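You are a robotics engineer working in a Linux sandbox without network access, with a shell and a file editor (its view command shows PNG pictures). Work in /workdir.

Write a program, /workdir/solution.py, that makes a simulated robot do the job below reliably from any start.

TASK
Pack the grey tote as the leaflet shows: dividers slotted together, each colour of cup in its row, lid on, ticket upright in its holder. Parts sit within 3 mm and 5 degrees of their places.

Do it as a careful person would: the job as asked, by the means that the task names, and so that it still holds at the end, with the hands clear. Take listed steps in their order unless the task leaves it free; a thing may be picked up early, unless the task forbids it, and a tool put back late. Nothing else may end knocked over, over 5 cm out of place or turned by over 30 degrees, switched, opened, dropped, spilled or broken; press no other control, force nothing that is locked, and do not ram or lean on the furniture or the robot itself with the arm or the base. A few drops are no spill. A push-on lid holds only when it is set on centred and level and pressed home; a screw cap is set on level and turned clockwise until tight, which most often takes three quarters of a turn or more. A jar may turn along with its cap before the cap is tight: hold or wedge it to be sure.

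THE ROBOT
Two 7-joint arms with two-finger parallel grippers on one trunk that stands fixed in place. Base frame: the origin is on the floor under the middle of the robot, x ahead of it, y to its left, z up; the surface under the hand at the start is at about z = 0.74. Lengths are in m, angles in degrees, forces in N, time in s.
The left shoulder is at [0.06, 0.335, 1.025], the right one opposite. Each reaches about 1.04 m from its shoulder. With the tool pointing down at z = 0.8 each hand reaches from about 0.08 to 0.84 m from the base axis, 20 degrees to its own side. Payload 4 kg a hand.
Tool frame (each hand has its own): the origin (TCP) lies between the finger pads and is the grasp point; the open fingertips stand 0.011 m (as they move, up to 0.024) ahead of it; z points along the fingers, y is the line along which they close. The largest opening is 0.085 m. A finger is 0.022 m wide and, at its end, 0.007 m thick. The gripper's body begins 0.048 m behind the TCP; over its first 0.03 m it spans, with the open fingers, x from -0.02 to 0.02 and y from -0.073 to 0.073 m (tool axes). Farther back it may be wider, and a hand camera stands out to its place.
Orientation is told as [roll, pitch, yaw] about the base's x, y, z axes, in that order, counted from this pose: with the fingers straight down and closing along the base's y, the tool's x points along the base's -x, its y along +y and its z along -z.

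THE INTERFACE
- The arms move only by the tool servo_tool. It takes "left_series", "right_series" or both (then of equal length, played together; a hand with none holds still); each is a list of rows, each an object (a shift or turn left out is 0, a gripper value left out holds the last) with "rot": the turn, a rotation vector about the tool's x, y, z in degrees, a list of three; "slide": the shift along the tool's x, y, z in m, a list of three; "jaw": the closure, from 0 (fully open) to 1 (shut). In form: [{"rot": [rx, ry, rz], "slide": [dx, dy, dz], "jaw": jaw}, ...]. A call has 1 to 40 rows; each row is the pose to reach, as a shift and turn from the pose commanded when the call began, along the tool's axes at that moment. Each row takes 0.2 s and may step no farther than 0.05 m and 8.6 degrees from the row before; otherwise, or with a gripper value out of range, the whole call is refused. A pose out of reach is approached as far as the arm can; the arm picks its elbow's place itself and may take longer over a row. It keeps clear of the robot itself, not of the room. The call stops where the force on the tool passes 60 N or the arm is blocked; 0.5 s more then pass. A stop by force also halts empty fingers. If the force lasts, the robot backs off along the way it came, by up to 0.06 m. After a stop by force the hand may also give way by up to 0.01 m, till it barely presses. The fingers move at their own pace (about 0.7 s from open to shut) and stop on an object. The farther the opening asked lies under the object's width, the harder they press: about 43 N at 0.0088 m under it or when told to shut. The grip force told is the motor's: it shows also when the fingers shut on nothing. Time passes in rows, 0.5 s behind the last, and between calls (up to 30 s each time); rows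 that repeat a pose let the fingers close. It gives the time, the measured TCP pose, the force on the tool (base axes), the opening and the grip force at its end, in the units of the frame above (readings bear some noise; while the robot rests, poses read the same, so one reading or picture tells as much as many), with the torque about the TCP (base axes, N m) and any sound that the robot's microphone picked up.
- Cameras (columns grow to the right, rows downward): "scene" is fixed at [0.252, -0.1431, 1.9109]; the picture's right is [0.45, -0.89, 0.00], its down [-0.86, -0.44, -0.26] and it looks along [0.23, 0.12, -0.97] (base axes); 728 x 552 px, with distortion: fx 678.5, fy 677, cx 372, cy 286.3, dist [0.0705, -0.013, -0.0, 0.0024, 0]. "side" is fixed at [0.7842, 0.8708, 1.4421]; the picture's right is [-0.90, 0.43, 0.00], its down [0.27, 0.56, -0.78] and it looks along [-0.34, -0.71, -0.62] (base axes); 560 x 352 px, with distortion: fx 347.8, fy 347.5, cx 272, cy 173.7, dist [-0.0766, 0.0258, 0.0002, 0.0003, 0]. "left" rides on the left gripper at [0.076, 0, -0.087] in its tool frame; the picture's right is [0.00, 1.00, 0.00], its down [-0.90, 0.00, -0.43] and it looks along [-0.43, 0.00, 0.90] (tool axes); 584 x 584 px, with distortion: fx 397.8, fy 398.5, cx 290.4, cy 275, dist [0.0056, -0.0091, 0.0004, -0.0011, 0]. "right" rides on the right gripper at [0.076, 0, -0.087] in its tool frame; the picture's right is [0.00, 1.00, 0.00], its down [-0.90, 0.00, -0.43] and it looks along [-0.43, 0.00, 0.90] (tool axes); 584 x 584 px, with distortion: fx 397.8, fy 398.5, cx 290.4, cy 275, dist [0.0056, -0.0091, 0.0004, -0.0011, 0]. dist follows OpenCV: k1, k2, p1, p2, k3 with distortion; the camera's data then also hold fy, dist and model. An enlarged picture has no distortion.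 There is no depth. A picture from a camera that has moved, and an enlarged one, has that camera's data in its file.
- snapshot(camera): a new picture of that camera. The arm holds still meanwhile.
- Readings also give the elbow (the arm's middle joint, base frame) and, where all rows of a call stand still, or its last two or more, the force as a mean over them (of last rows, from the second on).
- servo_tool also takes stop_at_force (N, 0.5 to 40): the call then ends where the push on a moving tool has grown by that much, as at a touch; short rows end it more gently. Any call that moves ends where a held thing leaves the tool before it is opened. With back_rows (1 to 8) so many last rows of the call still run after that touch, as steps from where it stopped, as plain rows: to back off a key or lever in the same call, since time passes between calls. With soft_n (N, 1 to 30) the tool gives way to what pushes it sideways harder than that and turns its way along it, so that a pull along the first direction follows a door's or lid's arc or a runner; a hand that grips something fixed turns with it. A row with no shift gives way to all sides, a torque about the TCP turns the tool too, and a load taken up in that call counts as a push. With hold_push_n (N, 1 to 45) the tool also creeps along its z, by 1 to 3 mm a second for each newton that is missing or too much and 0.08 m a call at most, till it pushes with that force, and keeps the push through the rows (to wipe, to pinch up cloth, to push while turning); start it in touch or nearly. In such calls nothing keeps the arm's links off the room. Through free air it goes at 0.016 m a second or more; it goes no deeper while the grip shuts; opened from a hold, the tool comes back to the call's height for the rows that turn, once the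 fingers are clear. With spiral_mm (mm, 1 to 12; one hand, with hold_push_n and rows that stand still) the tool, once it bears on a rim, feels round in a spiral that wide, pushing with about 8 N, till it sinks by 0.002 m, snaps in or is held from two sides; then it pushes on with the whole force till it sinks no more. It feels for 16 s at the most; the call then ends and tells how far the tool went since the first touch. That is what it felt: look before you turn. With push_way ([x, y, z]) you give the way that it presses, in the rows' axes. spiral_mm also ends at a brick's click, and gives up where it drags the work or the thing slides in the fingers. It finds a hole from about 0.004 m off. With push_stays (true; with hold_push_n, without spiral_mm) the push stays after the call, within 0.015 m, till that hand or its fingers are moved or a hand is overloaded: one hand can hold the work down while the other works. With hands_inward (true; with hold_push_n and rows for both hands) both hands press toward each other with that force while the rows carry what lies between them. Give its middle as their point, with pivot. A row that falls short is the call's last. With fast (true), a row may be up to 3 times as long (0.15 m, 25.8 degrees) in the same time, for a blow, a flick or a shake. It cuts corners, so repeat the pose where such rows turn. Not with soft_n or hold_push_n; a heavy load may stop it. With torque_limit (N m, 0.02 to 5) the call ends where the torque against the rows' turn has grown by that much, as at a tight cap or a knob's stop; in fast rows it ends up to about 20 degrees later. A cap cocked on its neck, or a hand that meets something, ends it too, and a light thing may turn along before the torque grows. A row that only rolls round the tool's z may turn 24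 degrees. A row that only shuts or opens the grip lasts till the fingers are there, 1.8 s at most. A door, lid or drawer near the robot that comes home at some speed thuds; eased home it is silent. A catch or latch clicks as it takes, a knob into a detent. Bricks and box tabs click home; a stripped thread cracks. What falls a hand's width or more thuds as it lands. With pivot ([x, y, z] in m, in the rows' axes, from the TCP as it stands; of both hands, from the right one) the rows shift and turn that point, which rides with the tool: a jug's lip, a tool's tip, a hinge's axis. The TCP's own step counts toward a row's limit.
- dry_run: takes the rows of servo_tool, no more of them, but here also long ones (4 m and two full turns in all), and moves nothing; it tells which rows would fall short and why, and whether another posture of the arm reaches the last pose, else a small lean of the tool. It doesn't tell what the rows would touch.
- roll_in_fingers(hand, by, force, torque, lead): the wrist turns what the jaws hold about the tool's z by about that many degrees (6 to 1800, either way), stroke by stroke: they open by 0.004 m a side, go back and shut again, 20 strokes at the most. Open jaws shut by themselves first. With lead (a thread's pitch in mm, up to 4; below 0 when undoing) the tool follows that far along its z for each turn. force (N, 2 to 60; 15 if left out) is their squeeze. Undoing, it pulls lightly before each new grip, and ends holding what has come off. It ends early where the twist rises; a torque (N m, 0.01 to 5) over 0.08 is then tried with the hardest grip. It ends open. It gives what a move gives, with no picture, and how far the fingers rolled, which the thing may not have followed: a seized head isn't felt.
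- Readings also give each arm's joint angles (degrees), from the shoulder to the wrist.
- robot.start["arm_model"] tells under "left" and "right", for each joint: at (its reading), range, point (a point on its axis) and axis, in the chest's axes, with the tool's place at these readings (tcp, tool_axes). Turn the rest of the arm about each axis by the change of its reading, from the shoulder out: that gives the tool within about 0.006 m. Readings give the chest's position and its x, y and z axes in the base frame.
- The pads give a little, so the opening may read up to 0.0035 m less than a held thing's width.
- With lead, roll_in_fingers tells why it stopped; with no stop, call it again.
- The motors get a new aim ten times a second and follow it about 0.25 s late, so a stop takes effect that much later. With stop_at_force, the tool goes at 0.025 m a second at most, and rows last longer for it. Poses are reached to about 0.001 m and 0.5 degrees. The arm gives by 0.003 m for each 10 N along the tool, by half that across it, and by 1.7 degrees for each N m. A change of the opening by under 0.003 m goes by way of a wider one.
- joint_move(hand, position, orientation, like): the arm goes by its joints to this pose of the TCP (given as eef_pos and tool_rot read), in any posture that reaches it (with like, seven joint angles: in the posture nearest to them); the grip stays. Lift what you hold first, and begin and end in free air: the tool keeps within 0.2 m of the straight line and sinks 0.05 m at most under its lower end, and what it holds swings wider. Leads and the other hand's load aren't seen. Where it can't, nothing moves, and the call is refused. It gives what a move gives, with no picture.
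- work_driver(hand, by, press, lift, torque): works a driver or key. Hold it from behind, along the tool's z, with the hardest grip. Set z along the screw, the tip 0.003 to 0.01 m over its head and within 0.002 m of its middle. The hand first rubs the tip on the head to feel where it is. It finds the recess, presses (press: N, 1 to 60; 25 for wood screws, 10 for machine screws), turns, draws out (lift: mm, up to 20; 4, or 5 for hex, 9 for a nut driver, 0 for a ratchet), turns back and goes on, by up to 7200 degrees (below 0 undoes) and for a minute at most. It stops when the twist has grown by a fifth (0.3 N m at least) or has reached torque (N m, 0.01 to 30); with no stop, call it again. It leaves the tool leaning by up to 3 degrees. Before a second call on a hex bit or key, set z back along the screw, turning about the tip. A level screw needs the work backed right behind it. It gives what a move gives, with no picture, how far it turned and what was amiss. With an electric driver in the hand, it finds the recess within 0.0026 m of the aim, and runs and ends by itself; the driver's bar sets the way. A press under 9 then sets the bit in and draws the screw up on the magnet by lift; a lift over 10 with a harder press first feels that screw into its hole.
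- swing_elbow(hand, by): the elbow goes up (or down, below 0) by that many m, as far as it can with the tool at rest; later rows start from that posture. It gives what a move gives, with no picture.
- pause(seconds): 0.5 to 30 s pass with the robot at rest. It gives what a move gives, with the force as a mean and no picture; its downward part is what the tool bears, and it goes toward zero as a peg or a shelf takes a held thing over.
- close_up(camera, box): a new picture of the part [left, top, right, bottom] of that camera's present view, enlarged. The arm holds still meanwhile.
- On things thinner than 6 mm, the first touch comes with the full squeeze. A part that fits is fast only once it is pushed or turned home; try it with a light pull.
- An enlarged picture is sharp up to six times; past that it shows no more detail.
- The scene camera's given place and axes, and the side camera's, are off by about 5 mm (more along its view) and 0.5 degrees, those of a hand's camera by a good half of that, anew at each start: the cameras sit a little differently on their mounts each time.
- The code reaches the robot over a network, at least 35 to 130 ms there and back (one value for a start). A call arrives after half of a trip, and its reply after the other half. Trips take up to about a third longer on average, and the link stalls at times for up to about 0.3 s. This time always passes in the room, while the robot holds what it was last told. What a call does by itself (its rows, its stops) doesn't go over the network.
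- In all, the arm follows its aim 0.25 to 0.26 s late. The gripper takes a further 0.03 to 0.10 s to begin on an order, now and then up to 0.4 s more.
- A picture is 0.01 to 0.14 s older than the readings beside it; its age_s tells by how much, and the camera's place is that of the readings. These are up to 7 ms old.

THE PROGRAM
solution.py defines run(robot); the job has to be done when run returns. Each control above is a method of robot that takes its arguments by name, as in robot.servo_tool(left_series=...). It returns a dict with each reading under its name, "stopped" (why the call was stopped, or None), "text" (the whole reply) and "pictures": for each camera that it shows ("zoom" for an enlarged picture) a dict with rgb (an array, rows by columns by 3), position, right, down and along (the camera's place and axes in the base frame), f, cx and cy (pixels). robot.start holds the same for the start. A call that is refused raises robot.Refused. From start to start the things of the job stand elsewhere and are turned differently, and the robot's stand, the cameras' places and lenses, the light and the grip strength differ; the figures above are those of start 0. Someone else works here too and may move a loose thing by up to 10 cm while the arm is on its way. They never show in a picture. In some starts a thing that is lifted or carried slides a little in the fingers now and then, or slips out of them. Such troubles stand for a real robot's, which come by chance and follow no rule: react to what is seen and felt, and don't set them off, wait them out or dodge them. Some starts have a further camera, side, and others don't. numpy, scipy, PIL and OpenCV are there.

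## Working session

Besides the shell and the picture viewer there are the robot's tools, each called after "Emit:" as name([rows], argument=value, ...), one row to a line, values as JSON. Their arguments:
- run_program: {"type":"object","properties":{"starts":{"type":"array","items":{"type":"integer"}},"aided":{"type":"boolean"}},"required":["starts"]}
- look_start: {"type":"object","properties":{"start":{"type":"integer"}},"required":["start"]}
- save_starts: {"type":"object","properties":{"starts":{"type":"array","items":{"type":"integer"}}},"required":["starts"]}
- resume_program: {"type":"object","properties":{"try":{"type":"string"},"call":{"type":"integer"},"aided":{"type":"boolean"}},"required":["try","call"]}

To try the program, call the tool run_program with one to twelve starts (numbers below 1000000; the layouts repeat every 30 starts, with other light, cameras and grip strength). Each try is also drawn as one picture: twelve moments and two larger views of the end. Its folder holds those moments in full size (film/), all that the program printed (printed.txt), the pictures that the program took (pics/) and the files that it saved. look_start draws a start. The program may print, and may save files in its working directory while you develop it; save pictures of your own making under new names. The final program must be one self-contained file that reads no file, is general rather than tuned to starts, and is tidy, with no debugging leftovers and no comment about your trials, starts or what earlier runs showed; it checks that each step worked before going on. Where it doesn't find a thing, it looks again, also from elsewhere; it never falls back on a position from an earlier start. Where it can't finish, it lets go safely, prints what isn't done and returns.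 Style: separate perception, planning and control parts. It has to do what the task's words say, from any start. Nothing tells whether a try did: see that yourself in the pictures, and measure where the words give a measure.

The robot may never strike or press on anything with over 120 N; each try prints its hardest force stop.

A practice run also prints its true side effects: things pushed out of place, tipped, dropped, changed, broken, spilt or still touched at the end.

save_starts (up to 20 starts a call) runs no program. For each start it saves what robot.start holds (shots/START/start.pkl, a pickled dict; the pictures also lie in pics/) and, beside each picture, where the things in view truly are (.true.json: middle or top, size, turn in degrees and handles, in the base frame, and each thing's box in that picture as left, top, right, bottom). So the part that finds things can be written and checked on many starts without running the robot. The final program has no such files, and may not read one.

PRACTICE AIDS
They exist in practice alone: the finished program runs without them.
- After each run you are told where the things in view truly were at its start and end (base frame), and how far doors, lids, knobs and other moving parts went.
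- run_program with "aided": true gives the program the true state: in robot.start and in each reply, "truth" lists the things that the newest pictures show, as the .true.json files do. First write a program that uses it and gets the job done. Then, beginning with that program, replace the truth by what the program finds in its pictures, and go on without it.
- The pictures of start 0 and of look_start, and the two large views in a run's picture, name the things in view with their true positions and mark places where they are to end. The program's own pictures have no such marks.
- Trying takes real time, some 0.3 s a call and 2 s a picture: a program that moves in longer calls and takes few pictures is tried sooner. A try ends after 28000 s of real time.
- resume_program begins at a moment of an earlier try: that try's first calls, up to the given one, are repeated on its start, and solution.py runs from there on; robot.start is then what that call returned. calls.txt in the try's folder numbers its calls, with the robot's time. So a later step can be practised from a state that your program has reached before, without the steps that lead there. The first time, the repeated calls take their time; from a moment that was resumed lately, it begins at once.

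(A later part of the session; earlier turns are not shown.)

```bash
cd /workdir; cat src/c_find.py
```

```text
# ------------------------------------------------------ seeking from above


class Ground:
    """A level grid on which pictures are laid flat to seek shapes in them."""

    def __init__(self, middle=(0.66, 0.0), span=(0.48, 0.80), cell=2 * MM):
        self.cell = cell
        self.shape = tuple(fft.next_fast_len(int(2 * half / cell)) for half in span)
        self.origin = np.array(middle[:2]) - np.array(self.shape) * cell / 2
        self.places = self.origin + np.moveaxis(np.indices(self.shape), 0, -1) * cell

    def field(self, views, height, feature):
        """A feature of the flattened pictures, as a mean over those that show the place."""
        points = np.dstack([self.places, np.full(self.shape, height)])
        total, count = 0, 0
        for view in views:
            pixels = view.project(points)
            shown = cv2.erode(view.shows(pixels).astype(np.float32), None)
            total, count = total + feature(view.sample(view.rgb, pixels)) * shown, count + shown
        return total / np.maximum(count, 1)

    def match(self, values, points, weights, yaws, turning=False):
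        """Best score and yaw, at each place, of a template of weighted points.

        With turning, values and weights are edge directions as doubled angles.
        """
        spectrum = fft.fft2(values.astype(np.complex64))
        best, best_yaw = np.full(self.shape, -np.inf), np.zeros(self.shape)
        for yaw in yaws:
            cells = np.round(Pose.flat(0, 0, 0, yaw)(points)[:, :2] / self.cell).astype(int) % self.shape
            kernel = np.zeros(self.shape, np.complex64)
            np.add.at(kernel, tuple(cells.T), weights * (np.exp(2j * yaw) if turning else 1))
            score = fft.ifft2(spectrum * fft.fft2(kernel).conj()).real
            best_yaw[score > best] = yaw
            best = np.maximum(best, score)
        return best, best_yaw

    def peaks(self, score, yaw, least, spacing, most):
        """The best separate places of a match, as level poses on the table."""
        score, found = score.copy(), []
        while len(found) < most and score.max() > least:
            cell = np.unravel_index(score.argmax(), self.shape)
            found.append(Pose.flat(*self.places[cell], TABLE, yaw[cell]))
            score[norm(self.places - self.places[cell]) < spacing] = -np.inf
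        return found

    def seek_outline(self, views, height, edges, yaws, least, spacing, most):
        """Level poses at which the pictures show these edges at this height."""
        directions = -(edges[:, 1, 0] + 1j * edges[:, 1, 1]) ** 2 / len(edges)
        matched = self.match(self.field(views, height, edge_directions), edges[:, 0], directions, yaws, True)
        return self.peaks(*matched, least, spacing, most)


def edge_directions(rgb):
    slope = (cv2.Sobel(rgb, -1, 0, 1, scale=1 / 8) + 1j * cv2.Sobel(rgb, -1, 1, 0, scale=1 / 8))
    doubled = (slope ** 2).mean(-1)
    doubled *= 1 / (np.abs(doubled) + 30)
    return cv2.GaussianBlur(doubled.real, (0, 0), 0.8) + 1j * cv2.GaussianBlur(doubled.imag, (0, 0), 0.8)


def paleness(rgb):
    return np.clip((rgb.min(-1) - 70) / 50, 0, 1)


def yellowness(rgb):
    return np.clip(((rgb[..., :2].min(-1) - rgb[..., 2]) / (rgb.sum(-1) + 30) - 0.16) / 0.08, 0, 1)


def pale_ridges(rgb):
    pale = np.ascontiguousarray(rgb.min(-1))
    return np.clip(cv2.morphologyEx(pale, cv2.MORPH_TOPHAT, np.ones((5, 5))) / (pale + 10) / 0.4, 0, 1)


def median_colour(views, points):
    colours = np.concatenate([view.colours(points) for view in views])
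    return np.median(colours, 0) if len(colours) >= 4 else np.full(3, np.nan)


def patch(size, height, middle=(0, 0), count=6):
    """A small level grid of points."""
    ticks = np.linspace(-0.5, 0.5, count)
    return np.array([(middle[0] + u * size[0], middle[1] + v * size[1], height) for u in ticks for v in ticks])


# ------------------------------------------------------------ tote and lid

BOX_OUTLINE = np.concatenate([edges for _, edges in rectangle(TOTE, 0)])
HALF_CIRCLE = np.arange(0, 180, 2.5) * DEG


def handle_contrast(views, lid):
    """Brightness of the place of a lid's handle against the lid around it."""
    handle = median_colour(views, lid(patch(HANDLE * 0.6, LID[2] + HANDLE[2])))
    around = median_colour(views, lid(np.concatenate([patch((0.12, 0.02), LID[2], (0, y)) for y in (-0.05, 0.05)])))
    return handle.mean() / around.mean()


def find_tote(views, ground, lid=None, yaws=HALF_CIRCLE):
    """The open tote's pose; which way round it stands is left open."""
    best, spread = (0.6, None), slack(10, 10, 3, 0.05, 0.05, 3)
    for guess in ground.seek_outline(views, TABLE + TOTE[2], BOX_OUTLINE, yaws, 0.12, 0.05, 6):
        if lid is None or norm((guess.p - lid.pose.p)[:2]) > 0.15:
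            fits = [fit_edges([view], tote_edges, guess, spread, 10) for view in views]
            support = sum(fit.support * fit.shown for fit in fits) / (sum(fit.shown for fit in fits) + 25)
            if support > best[0]:
                best = support, max(fits, key=lambda fit: fit.support * fit.shown).pose
    return best[1] and Pose.flat(*best[1].p[:2], TABLE, best[1].yaw)


def holder_darkness(views, tote):
    """How dark the place of the ticket holder is against what lies beside it; None if unseen."""
    ratios = []
    for view in views:
        if tote.local(view.camera.p)[1] < HOLDER_LOW[1] - 0.03:
            middle, beside = (
                median_colour([view], tote([(x, y * MM, HOLDER_HIGH[2]) for x in xs for y in (-92, -93, -94)])).mean()
                for xs in (np.linspace(-0.025, 0.025, 8), (-0.06, -0.05, -0.042, 0.042, 0.05, 0.06)))
            ratios.append(middle / beside)
    return np.nanmedian(ratios) if np.isfinite(ratios).any() else None


def find_lid(views):
    guesses = Ground(cell=3 * MM).seek_outline(views, TABLE + BOARD + LID[2], BOX_OUTLINE, HALF_CIRCLE, 0.15, 0.05, 6)
    fits = [fit_edges(views, lid_edges, guess.shifted(Z * BOARD), slack(10, 10, 4, 2, 2, 3), 10) for guess in guesses]
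    fits = [fit for fit in fits if fit.good(0.4, 60) and handle_contrast(views, fit.pose) < 0.6]
    return Part("lid", max(fits, key=lambda fit: fit.support).pose) if fits else None


def find_leaflet(views):
    """The middle of the leaflet's foot, x pointing the way that it leans."""
    white = np.percentile([view.rgb.min(-1) for view in views], 98)

    def paperiness(rgb):
        return np.clip((rgb.min(-1) / white - 0.55) / 0.25, 0, 1)

    half = LEAFLET[1] / 2
    paper = patch((0.02, 2 * half - 0.01), 0, (0.018, 0), 12)
    front = patch((0.02, 2 * half), 0, (-0.018, 0), 12)
    ends = np.concatenate([patch((0.02, 0.02), 0, (0.005, side * (half + 0.025))) for side in (-1, 1)])
    weights = np.repeat([1 / len(paper), -0.8 / len(front), -0.2 / len(ends)], [len(paper), len(front), len(ends)])
    ground = Ground(cell=4 * MM)
    matched = ground.match(ground.field(views, TABLE + 5 * MM, paperiness), np.concatenate([paper, front, ends]),
                           weights, np.arange(-40, 41, 2) * DEG)
    face = np.array([(up, y, up) for up in np.linspace(0.05, 0.5, 8) for y in np.linspace(-0.48, 0.48, 20)]) * LEAFLET
    return next((foot for foot in ground.peaks(*matched, 0.45, 0.1, 3)
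                 if seen_share(views, foot(face)[None], paperiness)[0] > 0.5), None)


# ---------------------------------------------------- dividers and ticket


def find_standing_dividers(views, ground):
    """The dividers that stand on the board: light lines of the right length at their height."""
    ridges = ground.field(views, TABLE + BOARD + LONG[2], pale_ridges).astype(np.float32)
    count, labels = cv2.connectedComponents((ridges > 0.55).astype(np.uint8))
    along, tries = np.arange(-0.24, 0.24, MM), []
    for label in np.flatnonzero(np.bincount(labels.ravel(), minlength=count) > 20)[1:]:
        way, middle = cv2.fitLine(ground.places[labels == label], cv2.DIST_HUBER, 0, MM, 0.001).reshape(2, 2)
        for yaw in heading(way) + np.arange(-2, 2.1, 0.5) * DEG:
            places = middle + along[:, None] * level(yaw)[:2]
            profile = View.sample(ridges, ((places - ground.origin) / ground.cell)[:, ::-1]) - 0.4
            for kind, size in DIVIDERS.items():
                sums = np.convolve(profile, np.ones(round((size[0] - 2 * CHAMFER) / MM)), "same")
                tries.append((sums.max(), kind, Pose.flat(*places[sums.argmax()], TABLE + BOARD, yaw)))
    tried, found = [], []
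    for score, kind, guess in sorted(tries, key=lambda item: -item[0]):
        if score > 35 and all((np.abs(other.local(guess.p))[:2] > (0.2, 0.015)).any() for other in tried):
            tried.append(guess)
            fit = fit_edges(views, strip_edges(DIVIDERS[kind]), guess, slack(4, 3, 1, 0.1, 0.3, 2), 4)
            if fit.good(0.45, 60) and seen_share(views, fit.pose(patch((0.15, 0.04), 0))[None], woodiness)[0] > 0.3:
                found.append(Part(kind, fit.pose))
    return found


def find_standing_ticket(views, ground):
    middle = TABLE + BOARD + TICKET[2] / 2
    yellow = cv2.GaussianBlur(ground.field(views, middle, yellowness), (0, 0), 3)
    face = np.array([(x, 0, z) for x in np.linspace(-26, 26, 6) for z in np.linspace(16, 66, 6)]) * MM
    around = np.array([(x, 0, z) for x, z in [(s * 36, z) for s in (-1, 1) for z in (20, 35, 50, 65)]
                       + [(x, 77) for x in (-25, -10, 10, 25)]]) * MM
    shifts, fits = level_shifts(0.024, 0.002), []
    for spot in ground.peaks(yellow, 0 * yellow, 0.08, 0.06, 3):
        best = 0.15, None
        for yaw in HALF_CIRCLE[::2]:
            pose = Pose.flat(*spot.p[:2], TABLE + BOARD, yaw)
            score = (seen_share(views, pose(face) + shifts[:, None], yellowness)
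                     - seen_share(views, pose(around) + shifts[:, None], yellowness))
            if score.max() > best[0]:
                best = score.max(), pose.shifted(shifts[score.argmax()])
        if best[1]:
            fits.append((best[0], fit_ticket(views, ticket_edges, best[1], slack(5, 5, 1, 2, 0.3, 5))))
    return Part("ticket", max(fits, key=lambda item: item[0] * item[1].support)[1].pose) if fits else None


def fit_ticket(views, model, guess, spread):
    """Fits the ticket to its yellow patch first, as its print and the wood have edges of their own."""
    patches = [view.silhouette(yellowness, guess(SOLIDS["ticket"][0])) for view in views]
    rough = fit_edges(patches, model, guess, spread, 20)
    return replace(rough, pose=fit_edges(views, model, rough.pose, slack(0.5, 0.5, 0.5, 0.5, 0.2, 0.5), 2).pose)


def upright_grid(xs, zs):
    return np.array([(x, 0, z) for x in xs for z in zs]) * MM


# Points of a plate's notches or label, and plain points to compare them with.
MARKS = {"long divider": (upright_grid((-58, 0, 58), range(23, 35, 2)), upright_grid((-46, -12, 12, 46), range(23, 35, 2))),
         "short divider": (upright_grid((-29, 29), range(2, 14, 2)), upright_grid((-41, -17, 17, 41), range(2, 14, 2))),
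         "ticket": (upright_grid(range(-20, 21, 2), (25, 28, 31)), upright_grid((-24, -5, 0, 5, 24), (8, 12, 16)))}


def mark_contrast(views, kind, pose):
    """How clearly the marks that tell a plate's top from its bottom are seen at this pose."""
    facing = [view for view in views if abs(unit(pose.local(view.camera.p))[1]) > 0.3]
    contrasts = [np.abs(np.log(np.divide(*(median_colour([view], pose(points)) + 10 for points in MARKS[kind])))).max()
                 for view in facing]
    return np.nanmax(contrasts + [0.0])


def plate_evidence(views, kind, fit):
    """How sure a plate is at the fitted pose: a clear outline or clear marks make up for the other."""
    return fit.good(0.35, 120) * (fit.support + 0.5 * min(1, mark_contrast(views, kind, fit.pose)))


def pale_bands(rgb):
    return cv2.morphologyEx(np.ascontiguousarray(rgb.min(-1)), cv2.MORPH_TOPHAT, np.ones((25, 25))) / 255


def divider_guesses(views, kind, region, known):
    """Likely poses: each pale band in the first view is tried at all heights and slants in the others."""
    size, top, soft = PLATES[kind], views[0], [view.blurred(2.0) for view in views]
    pale, guesses = region.field([top.without(*known)], TABLE + 0.03, pale_bands), []
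    for width in (2 * MM, 14 * MM, 30 * MM):
        band = [patch((size[0], breadth), 0, (0, aside), 24) for breadth, aside in
                ((width, 0), (0, width / 2 + 6 * MM), (0, -width / 2 - 6 * MM))]
        matched = region.match(pale, np.concatenate(band), np.repeat([1, -0.5, -0.5], 24 ** 2) / 24 ** 2, HALF_CIRCLE)
        for hint in region.peaks(*matched, 0.04, 0.02, 3):
            hint, tries = hint.shifted(Z * 0.03), []
            ray = (top.camera.p - hint.p) / (top.camera.p - hint.p)[2]
            shifts = np.array([ray * up + hint.R[:, 1] * aside for up in range(-28, 50, 4) for aside in (-5, 0, 5)]) * MM
            for roll, pitch in itertools.product(np.arange(-75, 91, 15) * DEG, signed(0, 4, 8, 13, 18)):
                pose = hint @ Pose(R=turn(Y * pitch) @ turn(X * roll)) @ Pose(-Z * size[2] / 2)
                scores = scan(soft, plate_edges(kind), pose, shifts) - 0.1 * abs(pitch)
                scores[pose(SOLIDS[kind][0])[:, 2].min() + shifts[:, 2] < TABLE - 4 * MM] = 0
                tries.append((scores.max(), pose.shifted(shifts[scores.argmax()])))
            guesses += [pose for _, pose in sorted(tries, key=lambda item: -item[0])[:3]]
    return guesses


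def fit_divider(views, kind, guess):
    model, shifts = plate_edges(kind), np.arange(-25, 26)[:, None] * MM
    pose = fit_edges(views, model, guess, slack(1, 4, 4, 8, 3, 2), 6).pose
    shifts = shifts * pose.R[:, 0]
    return fit_edges(views, model, pose.shifted(shifts[scan(views, model, pose, shifts).argmax()]), slack(2, 2, 2, 4, 1, 1), 4)


def fit_stray_ticket(views, region):
    spots = region.peaks(cv2.GaussianBlur(region.field(views, TABLE + 0.02, yellowness), (0, 0), 8),
                         np.zeros(region.shape), 0.05, 1, 1)
    fits = []
    for spot in spots:
        patches = [view.silhouette(yellowness, spot(corners((-0.04, -0.04, 0), (0.04, 0.04, 0.07)))) for view in views]
        for yaw, (roll, height) in itertools.product(HALF_CIRCLE[::12], ((90, 10), (60, 25), (120, 25), (0, 43))):
            guess = Pose(spot.p + Z * height * MM, turn(Z * yaw) @ turn(X * roll * DEG)) @ Pose(-Z * TICKET[2] / 2)
            fits.append(fit_edges(patches, ticket_edges, guess, slack(20, 20, 20, 20, 20, 20), 40))
    return fits


def coincide(plate, other):
    return (np.abs((plate.middle - other.middle) @ other.pose.R) < (0.1, 0.005, 0.012)).all()


def find_stray_plate(views, kind, spot, others, known):
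    """A plate in any pose near the spot that is none of the other plates; known solids are passed over."""
    region = Ground(spot, (0.22, 0.22))
    if kind == "ticket":
        fits = fit_stray_ticket(views, region)
    else:
        fits = [fit_divider(views, kind, guess) for guess in divider_guesses(views, kind, region, known)]
    for fit in sorted(fits, key=lambda fit: -fit.support):
        ways_up = [fit.pose, fit.pose @ Pose(Z * PLATES[kind][2], turn(Y * np.pi))]
        fit.pose = max(ways_up, key=lambda pose: mark_contrast(views, kind, pose))
        part = Part(kind, fit.pose, stray=True)
        if plate_evidence(views, kind, fit) > 0.79 and not any(coincide(part, other) for other in others):
            return part
    return None


def seen_share(views, points, feature):
    """Mean of a colour feature over each row of points, where they are shown."""
    total, count = 0, 1e-6
    for view in views:
        pixels = view.project(points)
        shown = view.shows(pixels)
        total, count = total + (feature(view.sample(view.rgb, pixels)) * shown).sum(1), count + shown.sum(1)
    return total / count


# -------------------------------------------------------------------- cups

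SURE = 0.55
CUP_MIDDLE = Z * CUP_HEIGHT / 2
ON_ITS_SIDE = Pose((0, 0, 21.5 * MM), turn(Y * 87 * DEG)) @ Pose(-CUP_MIDDLE)
UPSIDE_DOWN = Pose(Z * CUP_HEIGHT, turn(Y * np.pi))
CUP_SIDE = np.concatenate([
    line((a[0] - CUP_HEIGHT / 2, side * a[1], 0), (b[0] - CUP_HEIGHT / 2, side * b[1], 0), trim=MM)
    for a, b in (((0, 0), CUP_PROFILE[0]), CUP_PROFILE[[1, 2]], CUP_PROFILE[[2, 3]], CUP_PROFILE[[3, 5]],
                 (CUP_PROFILE[5], (CUP_HEIGHT, 0))) for side in (-1, 1)])


def colour_name(rgb):
    red, green, blue = rgb / rgb.sum()
    if blue - max(red, green) > 0.1:
        return "blue"
    if green - (red + blue) / 2 > 0.038 and green > red:
        return "green"
    return "white" if max(red, green, blue) - min(red, green, blue) < 0.085 else None


def paired_colours(views, pixel_pairs):
    """Colours at two sets of pixels in each view, where it shows both of a pair."""
    pairs = []
    for view in views:
        pixels = np.stack(pixel_pairs(view), 1)
        pairs.append(view.sample(view.rgb, pixels)[view.shows(pixels).all(1)])
    return np.moveaxis(np.concatenate(pairs), 1, 0)


def rim_evidence(views, pose):
    """Colour of a standing cup, and the share of its rim that is lighter than the hollow."""
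    rings = [pose(circle(radius * MM, CUP_HEIGHT, 48)) for radius in (21.7, 17.5)]
    rim, hollow = paired_colours(views, lambda view: [view.project(points) for points in rings])
    if len(rim) < 20:
        return None, 0.0
    return colour_name(np.median(rim + hollow, 0)), np.mean(rim.max(1) > 1.1 * hollow.max(1))


def body_evidence(views, pose):
    """Colour of a cup seen from outside, and how well its body stands out as one patch."""
    def inside_and_outside(view):
        border, middle = view.project(pose(outline(view, pose, CUP_POINTS)[:, 0])), view.project(pose(CUP_MIDDLE))
        return [middle + (border - middle) * share for share in (0.72, 1.2)]

    inside, outside = (np.log(colours + 12) for colours in paired_colours(views, inside_and_outside))
    if len(inside) < 25:
        return None, 0.0
    name = colour_name(np.exp(np.median(inside, 0)) - 12)
    gain = inside - outside
    if name == "blue":
        return name, np.mean(gain[:, 2] - gain[:, 0] > 0.3)
    greener = (gain[:, 1] - gain[:, 0] > 0.25) & (name == "green")
    return name, np.mean(greener | (gain[:, 1:].mean(1) > 0.15))


def cup_slack(pose):
    return slack(3, 5, 5, 8, 2, 0.01) if 1 < pose.tilt < 2 else slack(5, 5, 4, 0.3, 0.3, 0.01)


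def scanned(views, model, poses, span):
    """Each pose at its best small level shift, the best borne out first."""
    nearest = min(norm(view.camera.p - poses[0].p) for view in views)
    shifts, tries = level_shifts(span, np.clip(nearest / 200, MM, 2 * MM)), []
    for pose in poses:
        scores = scan(views, model, pose, shifts)
        tries.append((scores.max(), pose.shifted(shifts[scores.argmax()])))
    return [pose for _, pose in sorted(tries, key=lambda item: -item[0])]


def standing_cup(views, spot, span=0.008, levels=(TABLE, TABLE + BOARD)):
    """Colour, pose and certainty of a cup that stands near this spot, on one of the levels."""
    guesses = [scanned(views, cup_rim_edges, [Pose((*spot[:2], height))], span)[0] for height in levels]
    fit = max((fit_edges(views, cup_rim_edges, guess, slack(5, 5, 0.2, 0.05, 0.05, 0.01), 4) for guess in guesses),
              key=lambda fit: fit.support)
    colour, evidence = rim_evidence(views, fit.pose)
    return colour, fit.pose, evidence * fit.support ** 0.5


def fallen_cup(views, guesses, span=0.008, reaches=(4,)):
    fits = [fit_edges(views, cup_edges, guess, cup_slack(guess), reach)
            for guess in scanned(views, cup_edges, guesses, span)[:3] for reach in reaches]
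    fit = max(fits, key=lambda fit: fit.support)
    colour, evidence = body_evidence(views, fit.pose)
    return colour, fit.pose, evidence * fit.support ** 0.5


def find_cups(views, ground, hidden=()):
    """The cups on the table, but for those whose image falls on one of the hidden solids."""
    sights = [view.without(*hidden) for view in views]
    rim = ring((CUP_RADIUS + CUP_BORE) / 2, 0)
    spots = ground.seek_outline(views, TABLE + BOARD / 2 + CUP_HEIGHT, rim, [0], 0.22, 0.03, 40)
    spots += ground.seek_outline(views, TABLE + CUP_RADIUS, CUP_SIDE, np.arange(0, 360, 15) * DEG, 0.28, 0.03, 40)
    fallen = [UPSIDE_DOWN] + [Pose.flat(0, 0, 0, yaw * DEG) @ ON_ITS_SIDE for yaw in range(0, 360, 15)]
    found = []
    for spot in spots:
        foot = Pose(spot.p + Z * BOARD / 2)
        probe = foot(circle(0.008, 0.7 * CUP_HEIGHT, 4))
        showing = [view for view, sight in zip(views, sights) if sight.shows(view.project(probe)).all()]
        if showing and all(norm(foot(CUP_MIDDLE) - pose(CUP_MIDDLE)) > 0.03 for _, pose, score in found if score > 0.7):
            found.append(standing_cup(showing, foot.p))
            if found[-1][2] < 0.6:
                found.append(fallen_cup(showing, [foot @ rest for rest in fallen]))
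    cups = []
    for colour, pose, score in sorted(found, key=lambda item: -item[2]):
        if colour and score > SURE and all(norm(pose(CUP_MIDDLE) - cup.middle) > 0.038 for cup in cups):
            cups.append(Part("cup", pose, colour))
    return cups


# ------------------------------------------------------------- the table top


def woodiness(rgb):
    return np.clip(((rgb[..., 0] - rgb[..., 2]) / (rgb.sum(-1) + 30) - 0.03) / 0.04, 0, 1)


def blueness(rgb):
    return np.clip(((rgb[..., 2] - rgb[..., :2].max(-1)) / (rgb.sum(-1) + 30) - 0.08) / 0.04, 0, 1)


def disc(radius, cell):
    return cv2.getStructuringElement(cv2.MORPH_ELLIPSE, (2 * round(radius / cell) + 1,) * 2)


def find_cloth(views):
    """Places that are covered by blue cloth."""
    ground = Ground()
    blue = (ground.field(views, TABLE + 0.02, blueness) > 0.4).astype(np.uint8)
    wide = cv2.morphologyEx(blue, cv2.MORPH_OPEN, disc(0.04, ground.cell))
    return ground.places[cv2.dilate(wide, disc(0.015, ground.cell)) > 0]


def find_flats(views, things):
    """Spots, among these points of things on the table, that lie wholly on a board or wholly off it."""
    ground = Ground(cell=5 * MM)
    wood, seen = (ground.field(views, TABLE + BOARD / 2, feature) for feature in (woodiness, lambda rgb: 1))
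    among = np.zeros(ground.shape, np.uint8)
    cells = np.round((things[:, :2] - ground.origin) / ground.cell).astype(np.int32)
    cv2.fillConvexPoly(among, cv2.convexHull(cells[:, ::-1].copy()), 1)
    flats = []
    for height, even in ((TABLE + BOARD, wood > 0.7), (TABLE, wood < 0.2)):
        inside = cv2.erode(among * even * (seen > 0), disc(0.035, ground.cell)) > 0
        flats += [np.append(place, height) for place in ground.places[::6, ::6][inside[::6, ::6]]]
    return flats


# ------------------------------------------------------- measuring close by

MODELS = {"long divider": strip_edges(LONG), "short divider": strip_edges(SHORT),
          "lid": lid_edges, "ticket": ticket_edges}


def remeasure_cup(cup, views):
    if cup.upright:
        levels = (TABLE + TOTE_FLOOR,) if cup.place else (TABLE, TABLE + BOARD)
        colour, pose, score = standing_cup(views, cup.pose.p, 0.012, levels)
        pose = Pose.flat(*pose.p, cup.pose.yaw)
    else:
        turned = [Pose(cup.middle, turn(Z * angle * DEG)) @ Pose(-cup.middle) @ cup.pose for angle in (0, -12, 12)]
        colour, pose, score = fallen_cup(views, turned, 0.012, (4, 12))
    return pose if colour == cup.colour and score > (SURE if cup.upright else SURE / 2) else None


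def remeasure_divider(divider, views):
    """The first view has to show the divider whole, since only its ends tell where its middle is."""
    guess, model = divider.pose, MODELS[divider.kind]
    if not divider.place:
        seen = [part.pose for part in find_standing_dividers(views[:1], Ground(guess.p, (0.25, 0.25)))
                if part.kind == divider.kind and (np.abs(guess.local(part.pose.p)) < (0.08, 0.01, 1)).all()]
        if not seen:
            return None
        guess = Pose.flat(*seen[0].p, guess.yaw + wrap(seen[0].yaw - guess.yaw, np.pi))
    for view in views:
        fit = fit_edges([view], model, guess, slack(2, 3, 0.3, 0.1, 0.1, 2), 8)
        guess = fit.pose
    return fit.pose if fit.good(0.45) else None


def remeasure_lid(lid, views):
    fit = fit_edges(views, lid_edges, scanned(views[:1], lid_edges, [lid.pose], 0.008)[0], slack(5, 5, 3, 1.5, 1.5, 2), 6)
    return fit.pose if fit.good(0.45) else None


def remeasure_ticket(ticket, views):
    """The first two views have to show its faces."""
    fit = fit_ticket(views[:2], ticket_top_edges if ticket.place else ticket_edges, ticket.pose, slack(8, 8, 1, 3, 0.3, 6))
    return fit.pose if fit.good(0.4) else None


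def remeasure_stray(plate, views):
    """The first three views have to show it from above and from either side."""
    if plate.kind == "ticket":
        fit = fit_ticket(views[:3], ticket_edges, plate.pose, slack(8, 8, 8, 8, 8, 8))
    else:
        fit = fit_divider(views[:3], plate.kind, plate.pose)
    return fit.pose if plate_evidence(views[:3], plate.kind, fit) > 0.7 else None


def remeasure(part, views):
    """The part's pose from close views, the last of which must bear it out; None if it is not there."""
    if part.stray:
        pose, model = remeasure_stray(part, views), plate_edges(part.kind)
    else:
        pose = {"cup": remeasure_cup, "lid": remeasure_lid, "ticket": remeasure_ticket}.get(
            part.kind, remeasure_divider)(part, views)
        model = MODELS.get(part.kind, cup_rim_edges if part.upright else cup_edges)
    last = pose and fit_edges(views[-1:], model, pose, slack(1.5, 1.5, 1.5, 1, 1, 1.5), 6)
    return pose if last and (last.shown < 15 or last.support > 0.35) else None


def track_tote(views, tote, covered):
    """The tote's pose if it stands about where it stood, else None; covered tells that its lid is on."""
    model, frame = (lid_edges, LID_PLACE) if covered else (tote_edges, Pose())
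    fit = fit_edges(views, model, tote @ frame, slack(1.5, 1.5, 0.3, 0.03, 0.03, 0.7), 9)
    return Pose.flat(*fit.pose.p[:2], TABLE, fit.pose.yaw) if fit.good(0.55, 12) else None


def find_packed(part, views, place):
    """The pose of a part that should be at this place in the tote; None if it is not there."""
    if part.kind == "cup":
        colour, pose, score = standing_cup(views, place.p, 0.006, place.p[2:])
        return Pose(pose.p, place.R) if colour == part.colour and score > 0.45 else None
    if part.kind in DIVIDERS:
        rises = Z * np.arange(-2, 30, 0.5)[:, None] * MM
        scores = scan(views, MODELS[part.kind], place, rises) - rises[:, 2]
        fit = fit_edges(views, MODELS[part.kind], place.shifted(rises[scores.argmax()]), slack(0.3, 0.2, 3, 0.1, 2, 0.1), 5)
    elif part.kind == "lid":
        fit = fit_edges(views, lid_edges, place, slack(3, 3, 4, 3, 3, 3), 10)
    else:
        fit = fit_ticket(views, ticket_top_edges, place, slack(2, 1, 8, 3, 3, 1))
    return fit.pose if fit.good(0.45) else None


def held_cup(view, expected):
    """The pose of a cup that hangs on the fingers, as far as it can be made out."""
    fit = fit_edges([view], cup_edges, expected, slack(2, 1, 3, 1.5, 1.5, 0.01), 12)
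    return fit.pose if fit.good(0.3) else expected


def held_plate(view, kind, expected):
    """The pose of a plate that is held across its breadth, as far as it can be made out."""
    spread = slack(0.5, 3, 5, 3, 0.3, 4) if kind == "ticket" else slack(5, 3, 0.5, 4, 0.3, 3)
    fit = fit_edges([view], plate_edges(kind), expected, spread, 12)
    return fit.pose if fit.good(0.4, 20) else expected
```

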